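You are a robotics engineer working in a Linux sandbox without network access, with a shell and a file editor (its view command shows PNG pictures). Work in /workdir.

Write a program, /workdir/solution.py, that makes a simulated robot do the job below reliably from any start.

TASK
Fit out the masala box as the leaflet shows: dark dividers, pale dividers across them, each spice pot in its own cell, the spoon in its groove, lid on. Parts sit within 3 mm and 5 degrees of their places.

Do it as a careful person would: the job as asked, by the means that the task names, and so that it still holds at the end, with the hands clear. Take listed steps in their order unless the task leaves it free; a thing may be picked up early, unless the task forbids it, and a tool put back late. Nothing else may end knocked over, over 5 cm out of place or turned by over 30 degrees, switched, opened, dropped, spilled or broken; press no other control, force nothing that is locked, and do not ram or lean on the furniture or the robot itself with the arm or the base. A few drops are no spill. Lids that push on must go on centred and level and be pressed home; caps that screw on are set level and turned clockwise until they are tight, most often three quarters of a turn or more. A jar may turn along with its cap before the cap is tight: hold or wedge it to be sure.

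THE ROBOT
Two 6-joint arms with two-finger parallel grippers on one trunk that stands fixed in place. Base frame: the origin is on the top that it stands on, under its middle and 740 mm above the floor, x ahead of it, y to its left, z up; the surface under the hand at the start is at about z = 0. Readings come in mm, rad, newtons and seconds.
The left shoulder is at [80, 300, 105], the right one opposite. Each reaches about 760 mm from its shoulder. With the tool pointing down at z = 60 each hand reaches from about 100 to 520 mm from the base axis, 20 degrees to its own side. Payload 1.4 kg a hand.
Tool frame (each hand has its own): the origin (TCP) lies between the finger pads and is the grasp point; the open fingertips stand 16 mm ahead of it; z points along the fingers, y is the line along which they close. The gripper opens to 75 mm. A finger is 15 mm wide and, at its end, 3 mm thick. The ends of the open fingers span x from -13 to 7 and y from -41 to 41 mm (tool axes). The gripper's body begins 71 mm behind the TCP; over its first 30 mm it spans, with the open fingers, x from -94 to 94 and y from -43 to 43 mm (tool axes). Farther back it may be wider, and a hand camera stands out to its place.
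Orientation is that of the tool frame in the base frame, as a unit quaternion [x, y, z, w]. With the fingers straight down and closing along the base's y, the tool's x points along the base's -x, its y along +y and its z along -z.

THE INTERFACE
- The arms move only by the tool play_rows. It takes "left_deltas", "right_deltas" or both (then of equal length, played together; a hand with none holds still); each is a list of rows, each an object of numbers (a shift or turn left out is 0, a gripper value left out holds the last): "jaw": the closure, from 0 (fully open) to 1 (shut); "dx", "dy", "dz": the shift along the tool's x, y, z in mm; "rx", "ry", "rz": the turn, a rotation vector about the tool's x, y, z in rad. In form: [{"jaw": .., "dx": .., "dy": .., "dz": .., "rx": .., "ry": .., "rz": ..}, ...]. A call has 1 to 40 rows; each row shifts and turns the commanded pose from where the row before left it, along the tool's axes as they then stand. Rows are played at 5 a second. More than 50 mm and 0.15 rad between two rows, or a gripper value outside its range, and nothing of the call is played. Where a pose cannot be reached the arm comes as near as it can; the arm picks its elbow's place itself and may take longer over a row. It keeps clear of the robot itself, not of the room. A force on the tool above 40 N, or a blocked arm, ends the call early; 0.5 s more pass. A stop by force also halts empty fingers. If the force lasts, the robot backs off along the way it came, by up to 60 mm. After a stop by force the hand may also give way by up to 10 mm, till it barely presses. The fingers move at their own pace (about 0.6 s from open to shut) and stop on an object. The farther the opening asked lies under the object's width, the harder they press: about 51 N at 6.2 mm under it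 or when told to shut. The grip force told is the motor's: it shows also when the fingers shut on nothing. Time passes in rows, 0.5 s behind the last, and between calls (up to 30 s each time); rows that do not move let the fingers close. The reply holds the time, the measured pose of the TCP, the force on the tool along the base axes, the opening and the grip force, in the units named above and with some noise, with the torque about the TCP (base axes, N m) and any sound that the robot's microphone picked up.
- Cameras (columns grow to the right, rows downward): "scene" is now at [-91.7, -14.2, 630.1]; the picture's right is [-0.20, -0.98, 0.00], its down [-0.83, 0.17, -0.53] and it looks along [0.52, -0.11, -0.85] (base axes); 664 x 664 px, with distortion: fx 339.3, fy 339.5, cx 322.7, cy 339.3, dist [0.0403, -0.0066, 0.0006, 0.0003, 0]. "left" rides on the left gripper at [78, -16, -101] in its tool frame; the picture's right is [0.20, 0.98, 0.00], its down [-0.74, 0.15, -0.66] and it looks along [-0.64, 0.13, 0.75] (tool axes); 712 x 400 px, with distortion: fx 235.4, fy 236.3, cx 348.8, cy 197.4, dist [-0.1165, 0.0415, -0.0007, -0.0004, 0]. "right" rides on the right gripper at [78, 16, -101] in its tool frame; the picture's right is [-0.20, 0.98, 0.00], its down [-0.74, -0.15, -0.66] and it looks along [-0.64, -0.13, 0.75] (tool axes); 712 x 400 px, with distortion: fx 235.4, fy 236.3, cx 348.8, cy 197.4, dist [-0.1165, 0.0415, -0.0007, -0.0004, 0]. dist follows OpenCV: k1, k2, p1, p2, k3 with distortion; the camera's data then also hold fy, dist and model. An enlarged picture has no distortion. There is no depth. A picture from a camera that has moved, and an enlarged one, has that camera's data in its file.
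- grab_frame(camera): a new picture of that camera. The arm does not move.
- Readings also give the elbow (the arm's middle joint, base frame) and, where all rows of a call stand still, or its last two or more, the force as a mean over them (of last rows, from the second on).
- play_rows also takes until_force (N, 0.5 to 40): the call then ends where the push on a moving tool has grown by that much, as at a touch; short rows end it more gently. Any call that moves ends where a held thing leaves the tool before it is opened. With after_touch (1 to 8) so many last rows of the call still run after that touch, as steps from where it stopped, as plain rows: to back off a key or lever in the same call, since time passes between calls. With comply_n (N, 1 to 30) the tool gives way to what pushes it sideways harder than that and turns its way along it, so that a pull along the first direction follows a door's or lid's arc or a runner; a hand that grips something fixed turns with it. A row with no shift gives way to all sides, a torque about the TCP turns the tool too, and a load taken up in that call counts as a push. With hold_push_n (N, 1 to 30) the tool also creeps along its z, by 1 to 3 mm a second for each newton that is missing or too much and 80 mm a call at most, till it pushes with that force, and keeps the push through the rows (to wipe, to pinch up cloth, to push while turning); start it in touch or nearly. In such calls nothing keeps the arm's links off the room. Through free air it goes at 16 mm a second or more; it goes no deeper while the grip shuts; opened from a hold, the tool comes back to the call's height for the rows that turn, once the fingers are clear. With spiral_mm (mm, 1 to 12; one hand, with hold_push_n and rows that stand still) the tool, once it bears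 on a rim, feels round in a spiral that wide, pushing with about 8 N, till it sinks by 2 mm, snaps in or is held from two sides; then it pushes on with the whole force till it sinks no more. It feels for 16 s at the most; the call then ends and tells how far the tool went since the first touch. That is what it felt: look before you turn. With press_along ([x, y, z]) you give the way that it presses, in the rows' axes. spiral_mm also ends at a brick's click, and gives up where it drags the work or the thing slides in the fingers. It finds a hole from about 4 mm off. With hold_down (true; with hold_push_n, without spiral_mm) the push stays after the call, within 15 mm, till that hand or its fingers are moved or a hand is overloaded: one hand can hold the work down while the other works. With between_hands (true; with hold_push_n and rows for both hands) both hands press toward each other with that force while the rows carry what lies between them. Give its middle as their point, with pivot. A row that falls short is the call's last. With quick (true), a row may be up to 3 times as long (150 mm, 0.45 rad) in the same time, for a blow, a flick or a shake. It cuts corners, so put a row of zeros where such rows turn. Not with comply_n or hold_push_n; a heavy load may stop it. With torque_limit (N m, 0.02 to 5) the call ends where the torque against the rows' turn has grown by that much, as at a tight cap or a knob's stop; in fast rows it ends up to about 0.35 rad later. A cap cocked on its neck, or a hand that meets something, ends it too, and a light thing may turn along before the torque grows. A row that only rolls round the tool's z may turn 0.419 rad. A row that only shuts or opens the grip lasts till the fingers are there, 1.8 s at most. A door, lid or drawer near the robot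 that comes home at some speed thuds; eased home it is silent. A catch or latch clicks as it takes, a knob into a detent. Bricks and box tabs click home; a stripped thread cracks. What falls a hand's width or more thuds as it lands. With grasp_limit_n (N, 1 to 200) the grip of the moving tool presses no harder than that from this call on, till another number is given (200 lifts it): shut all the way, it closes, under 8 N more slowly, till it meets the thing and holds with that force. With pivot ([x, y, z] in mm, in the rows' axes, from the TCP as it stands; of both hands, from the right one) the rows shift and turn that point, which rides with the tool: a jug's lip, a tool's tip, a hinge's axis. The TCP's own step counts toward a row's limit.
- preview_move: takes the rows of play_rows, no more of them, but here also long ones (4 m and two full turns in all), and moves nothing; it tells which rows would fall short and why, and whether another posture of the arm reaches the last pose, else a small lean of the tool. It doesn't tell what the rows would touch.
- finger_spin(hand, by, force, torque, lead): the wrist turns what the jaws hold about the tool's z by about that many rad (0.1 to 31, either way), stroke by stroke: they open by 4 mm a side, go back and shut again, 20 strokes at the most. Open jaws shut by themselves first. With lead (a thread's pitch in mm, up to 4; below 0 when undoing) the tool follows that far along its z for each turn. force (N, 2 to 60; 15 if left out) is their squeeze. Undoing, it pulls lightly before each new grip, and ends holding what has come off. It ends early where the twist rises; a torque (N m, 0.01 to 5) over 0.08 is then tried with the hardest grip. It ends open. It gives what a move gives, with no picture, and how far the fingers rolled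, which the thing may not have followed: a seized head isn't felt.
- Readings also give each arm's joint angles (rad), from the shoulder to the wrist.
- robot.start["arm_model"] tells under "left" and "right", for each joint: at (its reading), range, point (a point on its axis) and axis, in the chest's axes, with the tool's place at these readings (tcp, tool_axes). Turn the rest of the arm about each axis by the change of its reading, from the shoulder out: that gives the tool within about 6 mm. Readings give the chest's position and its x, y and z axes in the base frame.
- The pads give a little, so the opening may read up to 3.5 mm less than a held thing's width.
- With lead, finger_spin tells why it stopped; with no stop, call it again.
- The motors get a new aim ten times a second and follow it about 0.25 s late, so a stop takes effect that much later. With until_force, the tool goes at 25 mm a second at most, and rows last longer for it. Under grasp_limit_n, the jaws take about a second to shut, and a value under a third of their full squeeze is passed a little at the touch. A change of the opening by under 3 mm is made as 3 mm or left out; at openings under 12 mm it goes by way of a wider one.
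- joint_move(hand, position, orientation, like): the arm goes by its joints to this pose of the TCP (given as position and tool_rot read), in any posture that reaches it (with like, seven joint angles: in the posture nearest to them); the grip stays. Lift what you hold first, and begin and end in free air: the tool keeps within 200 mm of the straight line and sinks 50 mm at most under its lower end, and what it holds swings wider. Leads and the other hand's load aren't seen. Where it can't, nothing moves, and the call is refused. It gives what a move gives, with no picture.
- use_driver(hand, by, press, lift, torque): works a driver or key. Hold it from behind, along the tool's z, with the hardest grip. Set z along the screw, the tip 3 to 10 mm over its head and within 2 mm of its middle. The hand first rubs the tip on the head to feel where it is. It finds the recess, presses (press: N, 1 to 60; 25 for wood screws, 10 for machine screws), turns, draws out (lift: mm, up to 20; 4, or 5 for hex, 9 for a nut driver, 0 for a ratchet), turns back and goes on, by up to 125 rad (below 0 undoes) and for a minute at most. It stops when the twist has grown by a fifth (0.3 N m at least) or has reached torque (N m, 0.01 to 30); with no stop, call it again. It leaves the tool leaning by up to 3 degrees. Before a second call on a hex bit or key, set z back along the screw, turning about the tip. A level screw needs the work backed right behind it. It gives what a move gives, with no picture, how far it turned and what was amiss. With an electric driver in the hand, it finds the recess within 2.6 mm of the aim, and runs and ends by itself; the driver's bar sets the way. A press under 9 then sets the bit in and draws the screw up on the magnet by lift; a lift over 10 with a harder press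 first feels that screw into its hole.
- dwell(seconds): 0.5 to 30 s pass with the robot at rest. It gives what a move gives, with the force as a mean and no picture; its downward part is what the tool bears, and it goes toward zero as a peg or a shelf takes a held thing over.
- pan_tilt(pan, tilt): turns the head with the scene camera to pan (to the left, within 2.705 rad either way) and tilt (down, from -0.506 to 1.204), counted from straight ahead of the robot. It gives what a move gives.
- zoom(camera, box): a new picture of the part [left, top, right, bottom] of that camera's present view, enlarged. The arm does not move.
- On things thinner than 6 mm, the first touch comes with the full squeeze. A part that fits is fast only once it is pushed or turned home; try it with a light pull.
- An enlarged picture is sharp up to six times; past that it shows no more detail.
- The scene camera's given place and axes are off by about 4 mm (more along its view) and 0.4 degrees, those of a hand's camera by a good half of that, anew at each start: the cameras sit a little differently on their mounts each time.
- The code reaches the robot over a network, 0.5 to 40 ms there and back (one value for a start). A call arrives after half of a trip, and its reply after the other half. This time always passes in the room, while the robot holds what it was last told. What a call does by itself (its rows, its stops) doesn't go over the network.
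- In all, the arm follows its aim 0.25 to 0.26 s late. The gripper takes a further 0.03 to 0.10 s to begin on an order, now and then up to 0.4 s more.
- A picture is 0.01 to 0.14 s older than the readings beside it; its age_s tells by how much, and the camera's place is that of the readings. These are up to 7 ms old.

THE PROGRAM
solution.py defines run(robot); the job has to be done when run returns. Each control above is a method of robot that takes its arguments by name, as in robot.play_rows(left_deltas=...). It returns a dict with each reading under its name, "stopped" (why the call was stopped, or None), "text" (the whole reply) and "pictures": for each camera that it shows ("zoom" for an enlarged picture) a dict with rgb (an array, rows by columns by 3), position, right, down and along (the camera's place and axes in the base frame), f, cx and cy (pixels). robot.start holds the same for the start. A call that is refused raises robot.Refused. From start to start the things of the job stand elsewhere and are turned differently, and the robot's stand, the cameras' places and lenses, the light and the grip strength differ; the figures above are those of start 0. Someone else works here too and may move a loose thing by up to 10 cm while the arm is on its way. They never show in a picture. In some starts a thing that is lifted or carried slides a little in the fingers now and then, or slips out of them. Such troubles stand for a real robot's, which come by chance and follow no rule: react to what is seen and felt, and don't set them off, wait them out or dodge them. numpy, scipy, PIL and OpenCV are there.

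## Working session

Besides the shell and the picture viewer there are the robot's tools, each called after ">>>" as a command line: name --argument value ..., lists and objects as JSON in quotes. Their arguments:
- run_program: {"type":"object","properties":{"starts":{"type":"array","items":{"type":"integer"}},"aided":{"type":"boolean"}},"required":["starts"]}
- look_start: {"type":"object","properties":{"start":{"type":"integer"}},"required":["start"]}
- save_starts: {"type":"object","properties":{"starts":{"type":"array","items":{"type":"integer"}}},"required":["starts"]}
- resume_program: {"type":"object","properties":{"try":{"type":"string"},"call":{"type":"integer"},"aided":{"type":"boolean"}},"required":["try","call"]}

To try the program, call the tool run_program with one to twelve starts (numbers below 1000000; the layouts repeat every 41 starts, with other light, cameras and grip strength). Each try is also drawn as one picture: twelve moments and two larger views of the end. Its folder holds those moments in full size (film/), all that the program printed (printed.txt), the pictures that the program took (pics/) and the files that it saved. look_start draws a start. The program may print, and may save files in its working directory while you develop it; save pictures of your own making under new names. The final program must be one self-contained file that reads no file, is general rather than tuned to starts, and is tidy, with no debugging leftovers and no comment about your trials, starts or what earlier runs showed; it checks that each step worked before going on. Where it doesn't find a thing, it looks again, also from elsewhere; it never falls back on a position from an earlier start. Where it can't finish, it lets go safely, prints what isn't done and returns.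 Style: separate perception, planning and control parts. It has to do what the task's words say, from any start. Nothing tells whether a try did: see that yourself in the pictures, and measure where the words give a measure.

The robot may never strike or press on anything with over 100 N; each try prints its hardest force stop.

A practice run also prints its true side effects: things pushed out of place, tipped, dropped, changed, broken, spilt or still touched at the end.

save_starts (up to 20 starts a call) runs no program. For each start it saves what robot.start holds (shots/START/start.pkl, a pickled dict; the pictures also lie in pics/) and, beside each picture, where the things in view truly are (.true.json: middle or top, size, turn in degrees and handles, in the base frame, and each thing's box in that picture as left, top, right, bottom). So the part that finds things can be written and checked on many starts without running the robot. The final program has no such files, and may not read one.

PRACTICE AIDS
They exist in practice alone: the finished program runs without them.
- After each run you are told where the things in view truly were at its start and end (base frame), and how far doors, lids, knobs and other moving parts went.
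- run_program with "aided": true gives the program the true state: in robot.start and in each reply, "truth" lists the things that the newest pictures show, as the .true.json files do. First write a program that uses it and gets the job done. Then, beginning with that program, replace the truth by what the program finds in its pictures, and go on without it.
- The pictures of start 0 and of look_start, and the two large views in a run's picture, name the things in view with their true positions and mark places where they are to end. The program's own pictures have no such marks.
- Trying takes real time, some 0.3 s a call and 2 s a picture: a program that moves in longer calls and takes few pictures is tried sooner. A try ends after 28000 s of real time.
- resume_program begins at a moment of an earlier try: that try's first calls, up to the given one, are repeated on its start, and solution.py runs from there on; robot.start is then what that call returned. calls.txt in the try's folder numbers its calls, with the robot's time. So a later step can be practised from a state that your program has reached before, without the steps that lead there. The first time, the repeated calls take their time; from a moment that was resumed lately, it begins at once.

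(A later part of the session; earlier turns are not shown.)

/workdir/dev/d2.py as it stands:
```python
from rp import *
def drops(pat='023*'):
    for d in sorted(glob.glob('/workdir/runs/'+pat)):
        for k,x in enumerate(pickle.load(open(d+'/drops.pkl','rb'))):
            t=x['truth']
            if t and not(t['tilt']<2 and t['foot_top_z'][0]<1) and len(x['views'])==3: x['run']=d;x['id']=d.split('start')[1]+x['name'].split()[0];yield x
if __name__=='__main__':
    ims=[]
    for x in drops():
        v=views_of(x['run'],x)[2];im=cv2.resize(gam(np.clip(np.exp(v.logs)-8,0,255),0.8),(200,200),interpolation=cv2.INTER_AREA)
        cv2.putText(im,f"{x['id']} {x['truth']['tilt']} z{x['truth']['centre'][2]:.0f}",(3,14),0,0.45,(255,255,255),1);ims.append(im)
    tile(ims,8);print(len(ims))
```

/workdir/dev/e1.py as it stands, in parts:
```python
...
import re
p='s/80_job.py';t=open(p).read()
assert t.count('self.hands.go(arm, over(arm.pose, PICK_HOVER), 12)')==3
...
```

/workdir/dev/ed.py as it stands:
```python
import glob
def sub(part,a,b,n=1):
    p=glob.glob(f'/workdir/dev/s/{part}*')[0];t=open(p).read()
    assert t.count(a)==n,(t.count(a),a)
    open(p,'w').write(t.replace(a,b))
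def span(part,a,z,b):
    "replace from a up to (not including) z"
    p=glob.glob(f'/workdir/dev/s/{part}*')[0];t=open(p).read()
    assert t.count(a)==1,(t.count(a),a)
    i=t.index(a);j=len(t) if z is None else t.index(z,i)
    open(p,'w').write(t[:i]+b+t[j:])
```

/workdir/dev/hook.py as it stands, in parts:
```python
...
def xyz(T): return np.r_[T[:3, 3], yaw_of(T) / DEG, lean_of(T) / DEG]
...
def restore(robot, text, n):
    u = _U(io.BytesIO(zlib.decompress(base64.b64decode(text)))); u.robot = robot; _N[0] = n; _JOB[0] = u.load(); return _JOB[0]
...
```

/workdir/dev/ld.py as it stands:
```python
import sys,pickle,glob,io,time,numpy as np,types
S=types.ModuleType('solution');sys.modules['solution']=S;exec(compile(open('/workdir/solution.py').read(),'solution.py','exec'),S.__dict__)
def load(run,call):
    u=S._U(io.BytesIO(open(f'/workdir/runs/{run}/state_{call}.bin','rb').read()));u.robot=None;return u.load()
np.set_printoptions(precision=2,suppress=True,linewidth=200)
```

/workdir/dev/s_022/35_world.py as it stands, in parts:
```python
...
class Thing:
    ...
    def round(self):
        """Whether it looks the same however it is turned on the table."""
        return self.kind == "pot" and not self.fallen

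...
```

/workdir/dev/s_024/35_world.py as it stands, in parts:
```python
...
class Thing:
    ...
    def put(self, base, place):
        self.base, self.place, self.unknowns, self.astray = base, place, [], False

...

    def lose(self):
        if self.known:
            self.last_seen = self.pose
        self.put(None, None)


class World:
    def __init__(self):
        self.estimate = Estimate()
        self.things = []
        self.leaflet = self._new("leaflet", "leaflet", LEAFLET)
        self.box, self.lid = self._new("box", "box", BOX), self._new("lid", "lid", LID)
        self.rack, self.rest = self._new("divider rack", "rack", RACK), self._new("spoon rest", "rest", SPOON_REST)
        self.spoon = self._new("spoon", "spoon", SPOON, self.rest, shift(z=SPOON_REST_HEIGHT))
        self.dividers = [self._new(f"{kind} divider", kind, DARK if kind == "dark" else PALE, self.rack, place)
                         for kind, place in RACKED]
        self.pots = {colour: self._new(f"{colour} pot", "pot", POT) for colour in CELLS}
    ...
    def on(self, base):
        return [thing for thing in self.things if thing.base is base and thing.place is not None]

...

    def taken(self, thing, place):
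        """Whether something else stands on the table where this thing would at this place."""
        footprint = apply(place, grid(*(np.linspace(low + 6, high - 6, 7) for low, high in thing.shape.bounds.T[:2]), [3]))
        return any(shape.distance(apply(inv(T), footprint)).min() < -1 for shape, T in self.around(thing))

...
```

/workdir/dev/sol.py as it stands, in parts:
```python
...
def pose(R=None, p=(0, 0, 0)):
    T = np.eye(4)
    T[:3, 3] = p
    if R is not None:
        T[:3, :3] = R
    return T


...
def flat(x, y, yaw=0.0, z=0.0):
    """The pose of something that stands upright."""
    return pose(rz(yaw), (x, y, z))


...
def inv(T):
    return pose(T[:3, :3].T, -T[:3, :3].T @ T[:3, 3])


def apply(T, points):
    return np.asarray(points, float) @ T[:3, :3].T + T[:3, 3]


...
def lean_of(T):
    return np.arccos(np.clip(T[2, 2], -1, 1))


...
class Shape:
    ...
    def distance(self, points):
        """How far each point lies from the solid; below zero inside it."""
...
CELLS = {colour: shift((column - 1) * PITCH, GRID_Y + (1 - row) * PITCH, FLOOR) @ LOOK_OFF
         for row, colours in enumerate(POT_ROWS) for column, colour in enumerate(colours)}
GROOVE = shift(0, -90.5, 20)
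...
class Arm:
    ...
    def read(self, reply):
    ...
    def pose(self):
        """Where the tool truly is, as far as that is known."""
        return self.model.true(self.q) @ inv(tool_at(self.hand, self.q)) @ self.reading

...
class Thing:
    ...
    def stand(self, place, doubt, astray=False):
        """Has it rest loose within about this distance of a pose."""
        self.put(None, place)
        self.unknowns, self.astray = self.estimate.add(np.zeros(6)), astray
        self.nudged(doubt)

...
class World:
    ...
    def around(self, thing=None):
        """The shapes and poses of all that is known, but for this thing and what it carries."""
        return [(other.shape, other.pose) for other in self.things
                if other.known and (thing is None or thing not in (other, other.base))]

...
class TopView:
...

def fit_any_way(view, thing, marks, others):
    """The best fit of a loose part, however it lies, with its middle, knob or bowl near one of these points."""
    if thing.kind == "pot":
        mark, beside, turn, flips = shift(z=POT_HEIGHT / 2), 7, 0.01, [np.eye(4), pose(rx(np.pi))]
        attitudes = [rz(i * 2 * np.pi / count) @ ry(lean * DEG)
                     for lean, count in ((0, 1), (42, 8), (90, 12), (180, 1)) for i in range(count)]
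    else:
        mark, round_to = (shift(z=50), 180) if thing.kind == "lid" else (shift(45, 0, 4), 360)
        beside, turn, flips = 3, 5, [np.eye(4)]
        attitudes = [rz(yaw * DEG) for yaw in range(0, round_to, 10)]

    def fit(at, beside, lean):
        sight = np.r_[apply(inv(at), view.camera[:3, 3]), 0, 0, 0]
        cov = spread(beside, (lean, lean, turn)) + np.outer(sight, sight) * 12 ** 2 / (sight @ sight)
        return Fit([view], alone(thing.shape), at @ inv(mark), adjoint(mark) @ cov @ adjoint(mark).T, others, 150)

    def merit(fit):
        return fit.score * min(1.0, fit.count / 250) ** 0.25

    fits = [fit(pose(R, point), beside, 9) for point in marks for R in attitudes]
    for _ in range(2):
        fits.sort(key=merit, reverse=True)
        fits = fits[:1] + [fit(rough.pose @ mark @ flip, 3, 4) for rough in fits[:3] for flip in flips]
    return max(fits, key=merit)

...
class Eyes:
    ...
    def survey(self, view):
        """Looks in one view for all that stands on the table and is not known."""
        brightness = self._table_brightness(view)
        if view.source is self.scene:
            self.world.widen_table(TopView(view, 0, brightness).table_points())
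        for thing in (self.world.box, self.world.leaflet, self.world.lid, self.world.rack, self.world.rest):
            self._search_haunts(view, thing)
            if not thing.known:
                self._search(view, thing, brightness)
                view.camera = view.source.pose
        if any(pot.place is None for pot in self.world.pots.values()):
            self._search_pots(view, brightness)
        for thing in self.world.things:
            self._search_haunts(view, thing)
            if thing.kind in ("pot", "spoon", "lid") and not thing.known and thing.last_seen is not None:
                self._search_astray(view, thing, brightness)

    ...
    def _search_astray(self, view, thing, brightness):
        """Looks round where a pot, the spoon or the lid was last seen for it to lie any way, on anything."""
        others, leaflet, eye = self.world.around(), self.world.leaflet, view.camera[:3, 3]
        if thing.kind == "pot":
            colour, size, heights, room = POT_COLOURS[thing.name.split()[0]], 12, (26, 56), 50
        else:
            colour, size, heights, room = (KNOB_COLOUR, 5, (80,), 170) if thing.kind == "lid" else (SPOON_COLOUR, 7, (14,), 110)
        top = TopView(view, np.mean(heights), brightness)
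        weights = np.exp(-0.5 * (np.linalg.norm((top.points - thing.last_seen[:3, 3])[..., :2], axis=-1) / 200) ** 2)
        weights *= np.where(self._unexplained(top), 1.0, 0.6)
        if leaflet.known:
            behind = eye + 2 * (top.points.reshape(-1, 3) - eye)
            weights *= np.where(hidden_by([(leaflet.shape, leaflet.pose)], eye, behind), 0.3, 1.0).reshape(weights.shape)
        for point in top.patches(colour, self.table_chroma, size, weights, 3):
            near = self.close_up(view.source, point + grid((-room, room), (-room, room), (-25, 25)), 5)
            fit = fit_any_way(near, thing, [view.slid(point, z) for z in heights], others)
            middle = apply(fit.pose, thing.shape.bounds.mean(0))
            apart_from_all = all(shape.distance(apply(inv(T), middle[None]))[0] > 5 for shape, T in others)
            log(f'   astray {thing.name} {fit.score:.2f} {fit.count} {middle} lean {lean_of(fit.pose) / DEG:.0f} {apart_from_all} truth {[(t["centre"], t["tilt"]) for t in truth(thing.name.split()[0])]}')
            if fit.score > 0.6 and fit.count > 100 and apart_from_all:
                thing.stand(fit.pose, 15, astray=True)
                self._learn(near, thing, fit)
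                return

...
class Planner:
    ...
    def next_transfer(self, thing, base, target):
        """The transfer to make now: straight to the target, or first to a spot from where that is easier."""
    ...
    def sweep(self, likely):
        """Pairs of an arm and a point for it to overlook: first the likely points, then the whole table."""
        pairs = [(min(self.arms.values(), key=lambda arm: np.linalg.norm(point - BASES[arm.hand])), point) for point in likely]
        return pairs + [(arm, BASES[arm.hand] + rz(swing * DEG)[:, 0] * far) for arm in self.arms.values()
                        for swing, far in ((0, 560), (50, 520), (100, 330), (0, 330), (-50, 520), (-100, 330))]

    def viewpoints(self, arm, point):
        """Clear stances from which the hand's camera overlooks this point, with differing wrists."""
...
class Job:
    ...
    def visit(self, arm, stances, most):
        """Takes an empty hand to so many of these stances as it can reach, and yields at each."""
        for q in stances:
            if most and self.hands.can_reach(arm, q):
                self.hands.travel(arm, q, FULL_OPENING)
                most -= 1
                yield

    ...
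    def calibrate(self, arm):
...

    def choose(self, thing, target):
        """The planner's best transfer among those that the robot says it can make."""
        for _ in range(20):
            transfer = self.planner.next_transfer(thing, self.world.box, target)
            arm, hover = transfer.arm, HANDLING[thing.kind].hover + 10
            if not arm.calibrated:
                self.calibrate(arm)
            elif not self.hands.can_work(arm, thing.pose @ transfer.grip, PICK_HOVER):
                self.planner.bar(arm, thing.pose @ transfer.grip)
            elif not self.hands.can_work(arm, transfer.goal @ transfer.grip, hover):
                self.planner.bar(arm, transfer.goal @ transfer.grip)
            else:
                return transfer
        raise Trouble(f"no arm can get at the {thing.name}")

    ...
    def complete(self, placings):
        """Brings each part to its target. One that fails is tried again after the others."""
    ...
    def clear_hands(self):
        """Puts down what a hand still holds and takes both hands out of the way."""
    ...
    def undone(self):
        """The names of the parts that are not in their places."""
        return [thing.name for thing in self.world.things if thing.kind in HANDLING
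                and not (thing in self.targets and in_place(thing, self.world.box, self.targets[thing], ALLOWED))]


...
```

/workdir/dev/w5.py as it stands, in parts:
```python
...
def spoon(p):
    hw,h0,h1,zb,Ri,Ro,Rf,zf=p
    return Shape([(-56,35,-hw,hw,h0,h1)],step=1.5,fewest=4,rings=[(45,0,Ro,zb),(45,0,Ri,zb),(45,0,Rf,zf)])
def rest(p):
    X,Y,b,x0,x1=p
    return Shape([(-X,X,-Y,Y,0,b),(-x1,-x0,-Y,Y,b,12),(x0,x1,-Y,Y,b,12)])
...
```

```bash
cd /workdir/dev; cat > e3.py <<'E'
from ed import *
import re
span('35','''
    def lose(self):''','''

class World''','')
sub('35','''    def taken(self''','''    def lose(self, thing):
        """Forgets where a thing is. What it carries is taken to have gone with it."""
        for part in (thing, *self.on(thing)):
            if part.known:
                part.last_seen = part.pose
        thing.put(None, None)

    def taken(self''')
p='s/80_job.py';t=open(p).read();t=re.sub(r'(\w+)\.lose\(\)',r'self.world.lose(\1)',t);open(p,'w').write(t)
sub('50','''            if thing.kind in ("pot", "spoon", "lid") and not thing.known and thing.last_seen is not None:
''','''            loose = thing.place is None or thing.base is self.world.rest and not thing.known
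            if loose and thing.kind in ("pot", "spoon", "lid") and thing.last_seen is not None:
''')
E
python3 e3.py; sh build.sh; sed -n 30,48p s/35_world.py; cat mk.py; grep -n "^#.* grab_frame\|gone" ../runs/024_start53/log.txt | sed -n '/gone/{x;p;x;p};h' | head
```

```text
        self.base, self.place, self.unknowns, self.astray = base, place, [], False

    def stand(self, place, doubt, astray=False):
        """Has it rest loose within about this distance of a pose."""
        self.put(None, place)
        self.unknowns, self.astray = self.estimate.add(np.zeros(6)), astray
        self.nudged(doubt)

    def nudged(self, by):
        if self.unknowns:
            turns = np.array([self.astray, self.astray, self.kind != "pot"]) / self.radius
            self.estimate.loosen(self.unknowns, by * np.r_[1, 1, self.astray, turns])


class World:
    def __init__(self):
        self.estimate = Estimate()
        self.things = []
        self.leaflet = self._new("leaflet", "leaflet", LEAFLET)
# usage: mk.py [experiment.py] [run_dir call]   -> writes /workdir/solution.py (development build)
import sys,glob,base64,zlib
src=''.join(open(f).read() for f in sorted(glob.glob('/workdir/dev/s/*.py')))
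open('/workdir/dev/sol.py','w').write(src)
out=src+open('/workdir/dev/hook.py').read()
if len(sys.argv)>1: out+='\n'+open(sys.argv[1]).read()
if len(sys.argv)>3:
    b=open(f'/workdir/runs/{sys.argv[2]}/state_{sys.argv[3]}.bin','rb').read()
    out+=f"\nSTATE={base64.b64encode(zlib.compress(b)).decode()!r},{sys.argv[3]}\n"
compile(out,'s','exec');open('/workdir/solution.py','w').write(out)
981:#470 t=0.0 grab_frame ['scene']
992:   gone spoon rest
```

```bash
cd /workdir/dev; cat > x/sp.py <<'E'
def experiment(robot):
    job = restore(robot, *STATE); w = job.world
    w.spoon.last_seen = w.rest.last_seen @ w.spoon.place
    try:
        job.complete([(w.spoon, GROOVE)])
    except Trouble as t: print(t)
    job.clear_hands(); print(job.undone())
E
python3 mk.py x/sp.py 024_start53 688
```

```text
(no output)
```

>>> resume_program --try "024_start53" --call 688 --aided true

```text
start 53: the program ran to its end; ended at 768 s after 47 calls; force stops 0; side effects: none; picture: runs/025_start53/film.png
truly, at the start (base frame, mm): wooden masala box middle [383.0, 56.0, 17.0], turned -131.0 degrees; dark divider middle [556.0, 226.0, 19.0], turned -53.0 degrees; pale divider middle [511.0, 192.0, 19.0], turned -53.0 degrees; dark divider middle [533.0, 209.0, 19.0], turned -53.0 degrees; pale divider middle [488.0, 175.0, 19.0], turned -53.0 degrees; yellow turmeric pot middle [121.0, 179.0, 21.0], turned -74.0 degrees; red chilli pot middle [764.0, 219.0, 21.0], turned -45.0 degrees; green cardamom pot middle [87.0, 71.0, 21.0], turned 146.0 degrees; black mustard pot middle [225.0, 262.0, 21.0], turned -110.0 degrees; white salt pot middle [726.0, 430.0, 21.0], turned 90.0 degrees; brown cumin pot middle [36.0, 145.0, 21.0], turned 71.0 degrees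; orange mace pot middle [352.0, 356.0, 21.0], turned -88.0 degrees; pink rose petal pot middle [489.0, 382.0, 21.0], turned -137.0 degrees; beige sesame pot middle [560.0, 316.0, 21.0], turned 170.0 degrees; little wooden spice spoon middle [249.0, 143.0, 16.0], turned -137.0 degrees; glazed masala box lid middle [190.0, -127.0, 28.0], turned -50.0 degrees
truly, at the end (base frame, mm): wooden masala box middle [385.0, 57.0, 17.0], turned -131.0 degrees; dark divider middle [419.0, 27.0, 19.0], turned 49.0 degrees; pale divider middle [378.0, 24.0, 19.0], turned -41.0 degrees; dark divider middle [374.0, 65.0, 19.0], turned 49.0 degrees; pale divider middle [416.0, 68.0, 19.0], turned -41.0 degrees; yellow turmeric pot middle [478.0, 51.0, 27.0], turned -160.0 degrees; red chilli pot middle [440.0, 6.0, 27.0], turned -18.0 degrees; green cardamom pot middle [402.0, -37.0, 27.0], turned 105.0 degrees; black mustard pot middle [434.0, 90.0, 27.0], turned -167.0 degrees; white salt pot middle [397.0, 45.0, 27.0], turned 6.0 degrees; brown cumin pot middle [359.0, 3.0, 27.0], turned 98.0 degrees; orange mace pot middle [391.0, 127.0, 27.0], turned -145.0 degrees; pink rose petal pot middle [353.0, 84.0, 27.0], turned 123.0 degrees; beige sesame pot middle [315.0, 39.0, 27.0], turned 173.0 degrees; little wooden spice spoon middle [318.0, 116.0, 24.0], turned -131.0 degrees; glazed masala box lid middle [190.0, -127.0, 28.0], turned -50.0 degrees
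['lid']
calls 735 real 81s
```

```bash
cd /workdir/dev; grep "astray\|TROUBLE" ../runs/025_start53/log.txt | cut -c1-200; cat > x/rd.py <<'E'
def experiment(robot):
    job = restore(robot, *STATE); w = job.world
    try:
        job.complete([(w.pots[c], CELLS[c]) for c in ('red', 'white')])
    except Trouble as t: print(t)
    job.clear_hands(); print(job.undone())
E
python3 mk.py x/rd.py 024_start52 947; cat > w3.py <<'E'
from ld import *
J=load('024_start52',947);w=J.world;t=w.pots['red'];print(t.known,t.astray,S.xyz(t.pose),S.apply(t.pose,(0,0,21)),S.apply(S.inv(w.box.pose)@t.pose,(0,0,21)));t0=time.time()
try:
    tr=J.planner.next_transfer(t,w.box,S.CELLS['red']);print(tr.cost,tr.arm.hand,S.xyz(t.pose@tr.grip),S.xyz(tr.goal))
except S.Trouble as e: print(e)
print(time.time()-t0)
E
python3 w3.py
```

```text
   astray spoon 0.73 331 [244.5 145.7  12.6] lean 2 True truth [([246.0, 144.0, 16.0], 0)]
True True [ 395.88 -258.02   45.83   47.4   145.43] [ 395.15 -269.92   28.54] [ 0.87 24.51 28.54]
no arm can bring the red pot to its place
0.07694387435913086
```

```bash
cd /workdir/dev; cat > e4.py <<'E'
from ed import *
sub('45','''def fit_any_way(''','''def come_to_rest(shape, at, eye, others):
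    """This pose, slid along the line of sight to where the shape first touches the table or another thing."""
    sight = (at[:3, 3] - eye) / np.linalg.norm(at[:3, 3] - eye)
    for by in range(-24, 25, 2):
        slid = pose(None, by * sight) @ at
        points = apply(slid, shape.points[::5])
        if min(points[:, 2].min(), *(other.distance(apply(inv(T), points)).min() for other, T in others)) < -0.7:
            return slid if by > -24 else at
    return at


def fit_any_way(''')
sub('50','''            middle = apply(fit.pose, thing.shape.bounds.mean(0))
''','''            fit.pose = come_to_rest(thing.shape, fit.pose, eye, others)
            middle = apply(fit.pose, thing.shape.bounds.mean(0))
''')
E
python3 e4.py; python3 mk.py x/rd.py 024_start52 947; cat > w4.py <<'E'
from ld import *
import re
from d2 import drops
X=[x for x in drops() if x['name']!='lid' and x['id']!='80pink'];P=pickle.load(open('d3.pkl','rb'))
for x,T in zip(X,P):
    c=np.array(x['truth']['centre']);l=S.lean_of(T)/S.DEG
    if abs(l-x['truth']['tilt'])>8 or np.linalg.norm(S.apply(T,(0,0,21))-c)>25: continue
    J=load(x['run'].split('/')[-1],x['call']);w=J.world
    for t in w.things:
        if t.unknowns and len(t.unknowns)==3: t.astray=False;t.stand(t.place@S.flat(*w.estimate.values[t.unknowns]),1)
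    t=[t for t in w.things if t.name==x['name']][0]
    U=S.come_to_rest(S.POT,T,J.eyes.scene.pose[:3,3],w.around(t))
    print(x['id'],round(l),c[2],(S.apply(T,(0,0,21))-c).round(0),(S.apply(U,(0,0,21))-c).round(0))
J=load('024_start52',947);w=J.world;t=w.pots['red'];U=S.come_to_rest(S.POT,t.pose,J.eyes.scene.pose[:3,3],w.around(t));print(S.apply(U,(0,0,21)),w.box.pose[:3,3]);t.stand(U,3,True)
tr=J.planner.next_transfer(t,w.box,S.CELLS['red']);print(tr.cost,tr.arm.hand,S.xyz(t.pose@tr.grip),S.xyz(tr.goal))
E
python3 w4.py 2>&1 | tail -42
```

```text
42red 38 37.0 [ 6.  1. -5.] [-5.  2.  9.]
42green 0 55.0 [ 2. -3. -3.] [ 6. -4. -7.]
43red 175 21.0 [  3.  -1. -19.] [  3.  -1. -19.]
43beige 0 69.0 [ 3. -3. -2.] [ 10.  -0. -11.]
45red 90 25.0 [ 4. -2. -5.] [-0. -2. -1.]
45pink 90 25.0 [-1.  2. -1.] [-1.  2. -1.]
46yellow 0 53.0 [-1. -1. -3.] [ 3. -3. -8.]
46green 90 31.0 [-4. -1. -1.] [-4. -1. -1.]
47yellow 90 25.0 [-1. -3. -3.] [-1. -3. -3.]
47red 38 38.0 [ 6. -0. -8.] [-6. -5.  7.]
47green 46 38.0 [ 1. -3. -3.] [-0. -3. -1.]
47brown 0 55.0 [ 1. -2. -4.] [ 5. -2. -8.]
48yellow 5 55.0 [-4. -3. -4.] [-1. -4. -9.]
48green 140 43.0 [-3. -2. -0.] [-1. -3. -3.]
48beige 90 25.0 [ 1.  0. -4.] [-2. -0. -1.]
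77green 46 37.0 [-2.  0.  0.] [-2.  0.  0.]
78white 179 21.0 [-2.  2. -1.] [-15.  -3.  13.]
78brown 92 31.0 [-18.   1.  -3.] [-32.   2.  14.]
78orange 0 69.0 [ 0.  2. -3.] [ 5.  3. -9.]
79yellow 90 25.0 [ 6. -5. -2.] [ 5. -4. -0.]
79red 93 31.0 [ 9. -3. -2.] [ 9. -3. -2.]
79white 11 25.0 [ 7. -3. -4.] [11. -1. -8.]
79orange 90 25.0 [ 9. -4. -6.] [ 5. -6. -2.]
79beige 90 25.0 [ 3. -6. -1.] [ 3. -6. -1.]
80red 90 31.0 [13. -5. -2.] [13. -5. -2.]
80black 90 25.0 [12. -5. -2.] [12. -5. -2.]
[ 395.2 -269.9   28.5] [ 370.7 -267.8    0. ]
Traceback (most recent call last):
  File "/workdir/dev/w4.py", line 15, in <module>
    tr=J.planner.next_transfer(t,w.box,S.CELLS['red']);print(tr.cost,tr.arm.hand,S.xyz(t.pose@tr.grip),S.xyz(tr.goal))
  File "solution.py", line 1707, in next_transfer
    raise Trouble(f"no arm can bring the {thing.name} to its place")
solution.Trouble: no arm can bring the red pot to its place
```

```bash
cd /workdir/dev; cat > e5.py <<'E'
from ed import *
span('45','def come_to_rest','def fit_any_way(','')
sub('50','''            fit.pose = come_to_rest(thing.shape, fit.pose, eye, others)
''','')
sub('80','''    def choose(self, thing, target):
        """The planner's best transfer among those that the robot says it can make."""
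''','''    def look_closer(self, thing):
        """Has the nearer hand's camera overlook a thing, which tells how high it lies."""
        arm, point = self.planner.sweep([thing.pose[:3, 3]])[0]
        self.calibrate(arm)
        for _ in self.visit(arm, self.planner.viewpoints(arm, point), 1):
            self.sight(arm, thing)

    def choose(self, thing, target):
        """The planner's best transfer among those that the robot says it can make."""
        if thing.astray:
            self.look_closer(thing)
''')
E
python3 e5.py; python3 mk.py x/rd.py 024_start52 947
```

```text
(no output)
```

>>> resume_program --try "024_start52" --call 947 --aided true

```text
start 52: the program ran to its end; ended at 1264 s after 172 calls; force stops 0; side effects: none; picture: runs/026_start52/film.png
truly, at the start (base frame, mm): wooden masala box middle [374.0, -262.0, 17.0], turned -93.0 degrees; dark divider middle [359.0, -7.0, 19.0], turned -6.0 degrees; pale divider middle [353.0, -63.0, 19.0], turned -6.0 degrees; dark divider middle [356.0, -35.0, 19.0], turned -6.0 degrees; pale divider middle [350.0, -91.0, 19.0], turned -6.0 degrees; red chilli pot middle [138.0, 154.0, 21.0], turned -171.0 degrees; green cardamom pot middle [179.0, -534.0, 21.0], turned -65.0 degrees; black mustard pot middle [183.0, 47.0, 21.0], turned 99.0 degrees; white salt pot middle [136.0, -46.0, 21.0], turned -64.0 degrees; brown cumin pot middle [151.0, -176.0, 21.0], turned 2.0 degrees; orange mace pot middle [327.0, 92.0, 21.0], turned -73.0 degrees; pink rose petal pot middle [600.0, 87.0, 21.0], turned 43.0 degrees; beige sesame pot middle [498.0, 99.0, 21.0], turned -129.0 degrees; little wooden spice spoon middle [217.0, -263.0, 16.0], turned -99.0 degrees; glazed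 masala box lid middle [423.0, -539.0, 28.0], turned 8.0 degrees; little spoon rest middle [217.0, -263.0, 6.0], turned -99.0 degrees
truly, at the end (base frame, mm): wooden masala box middle [374.0, -263.0, 17.0], turned -93.0 degrees; dark divider middle [420.0, -265.0, 19.0], turned 87.0 degrees; pale divider middle [389.0, -293.0, 19.0], turned -3.0 degrees; dark divider middle [362.0, -263.0, 19.0], turned 87.0 degrees; pale divider middle [392.0, -235.0, 19.0], turned -3.0 degrees; yellow turmeric pot middle [451.0, -208.0, 27.0], turned -67.0 degrees; red chilli pot middle [449.0, -267.0, 27.0], turned 26.0 degrees; green cardamom pot middle [446.0, -326.0, 27.0], turned 48.0 degrees; black mustard pot middle [394.0, -205.0, 27.0], turned -7.0 degrees; white salt pot middle [390.0, -263.0, 27.0], turned -97.0 degrees; brown cumin pot middle [388.0, -321.0, 27.0], turned 36.0 degrees; orange mace pot middle [334.0, -203.0, 27.0], turned -106.0 degrees; pink rose petal pot middle [332.0, -262.0, 27.0], turned 46.0 degrees; beige sesame pot middle [329.0, -319.0, 27.0], turned -132.0 degrees; little wooden spice spoon middle [212.0, -382.0, 4.0], turned 61.0 degrees; glazed masala box lid middle [424.0, -539.0, 28.0], turned 8.0 degrees
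['lid', 'spoon']
calls 1119 real 301s
```

```bash
cd /workdir/dev; python3 mk.py; cp -r s s_027
```

```text
(no output)
```

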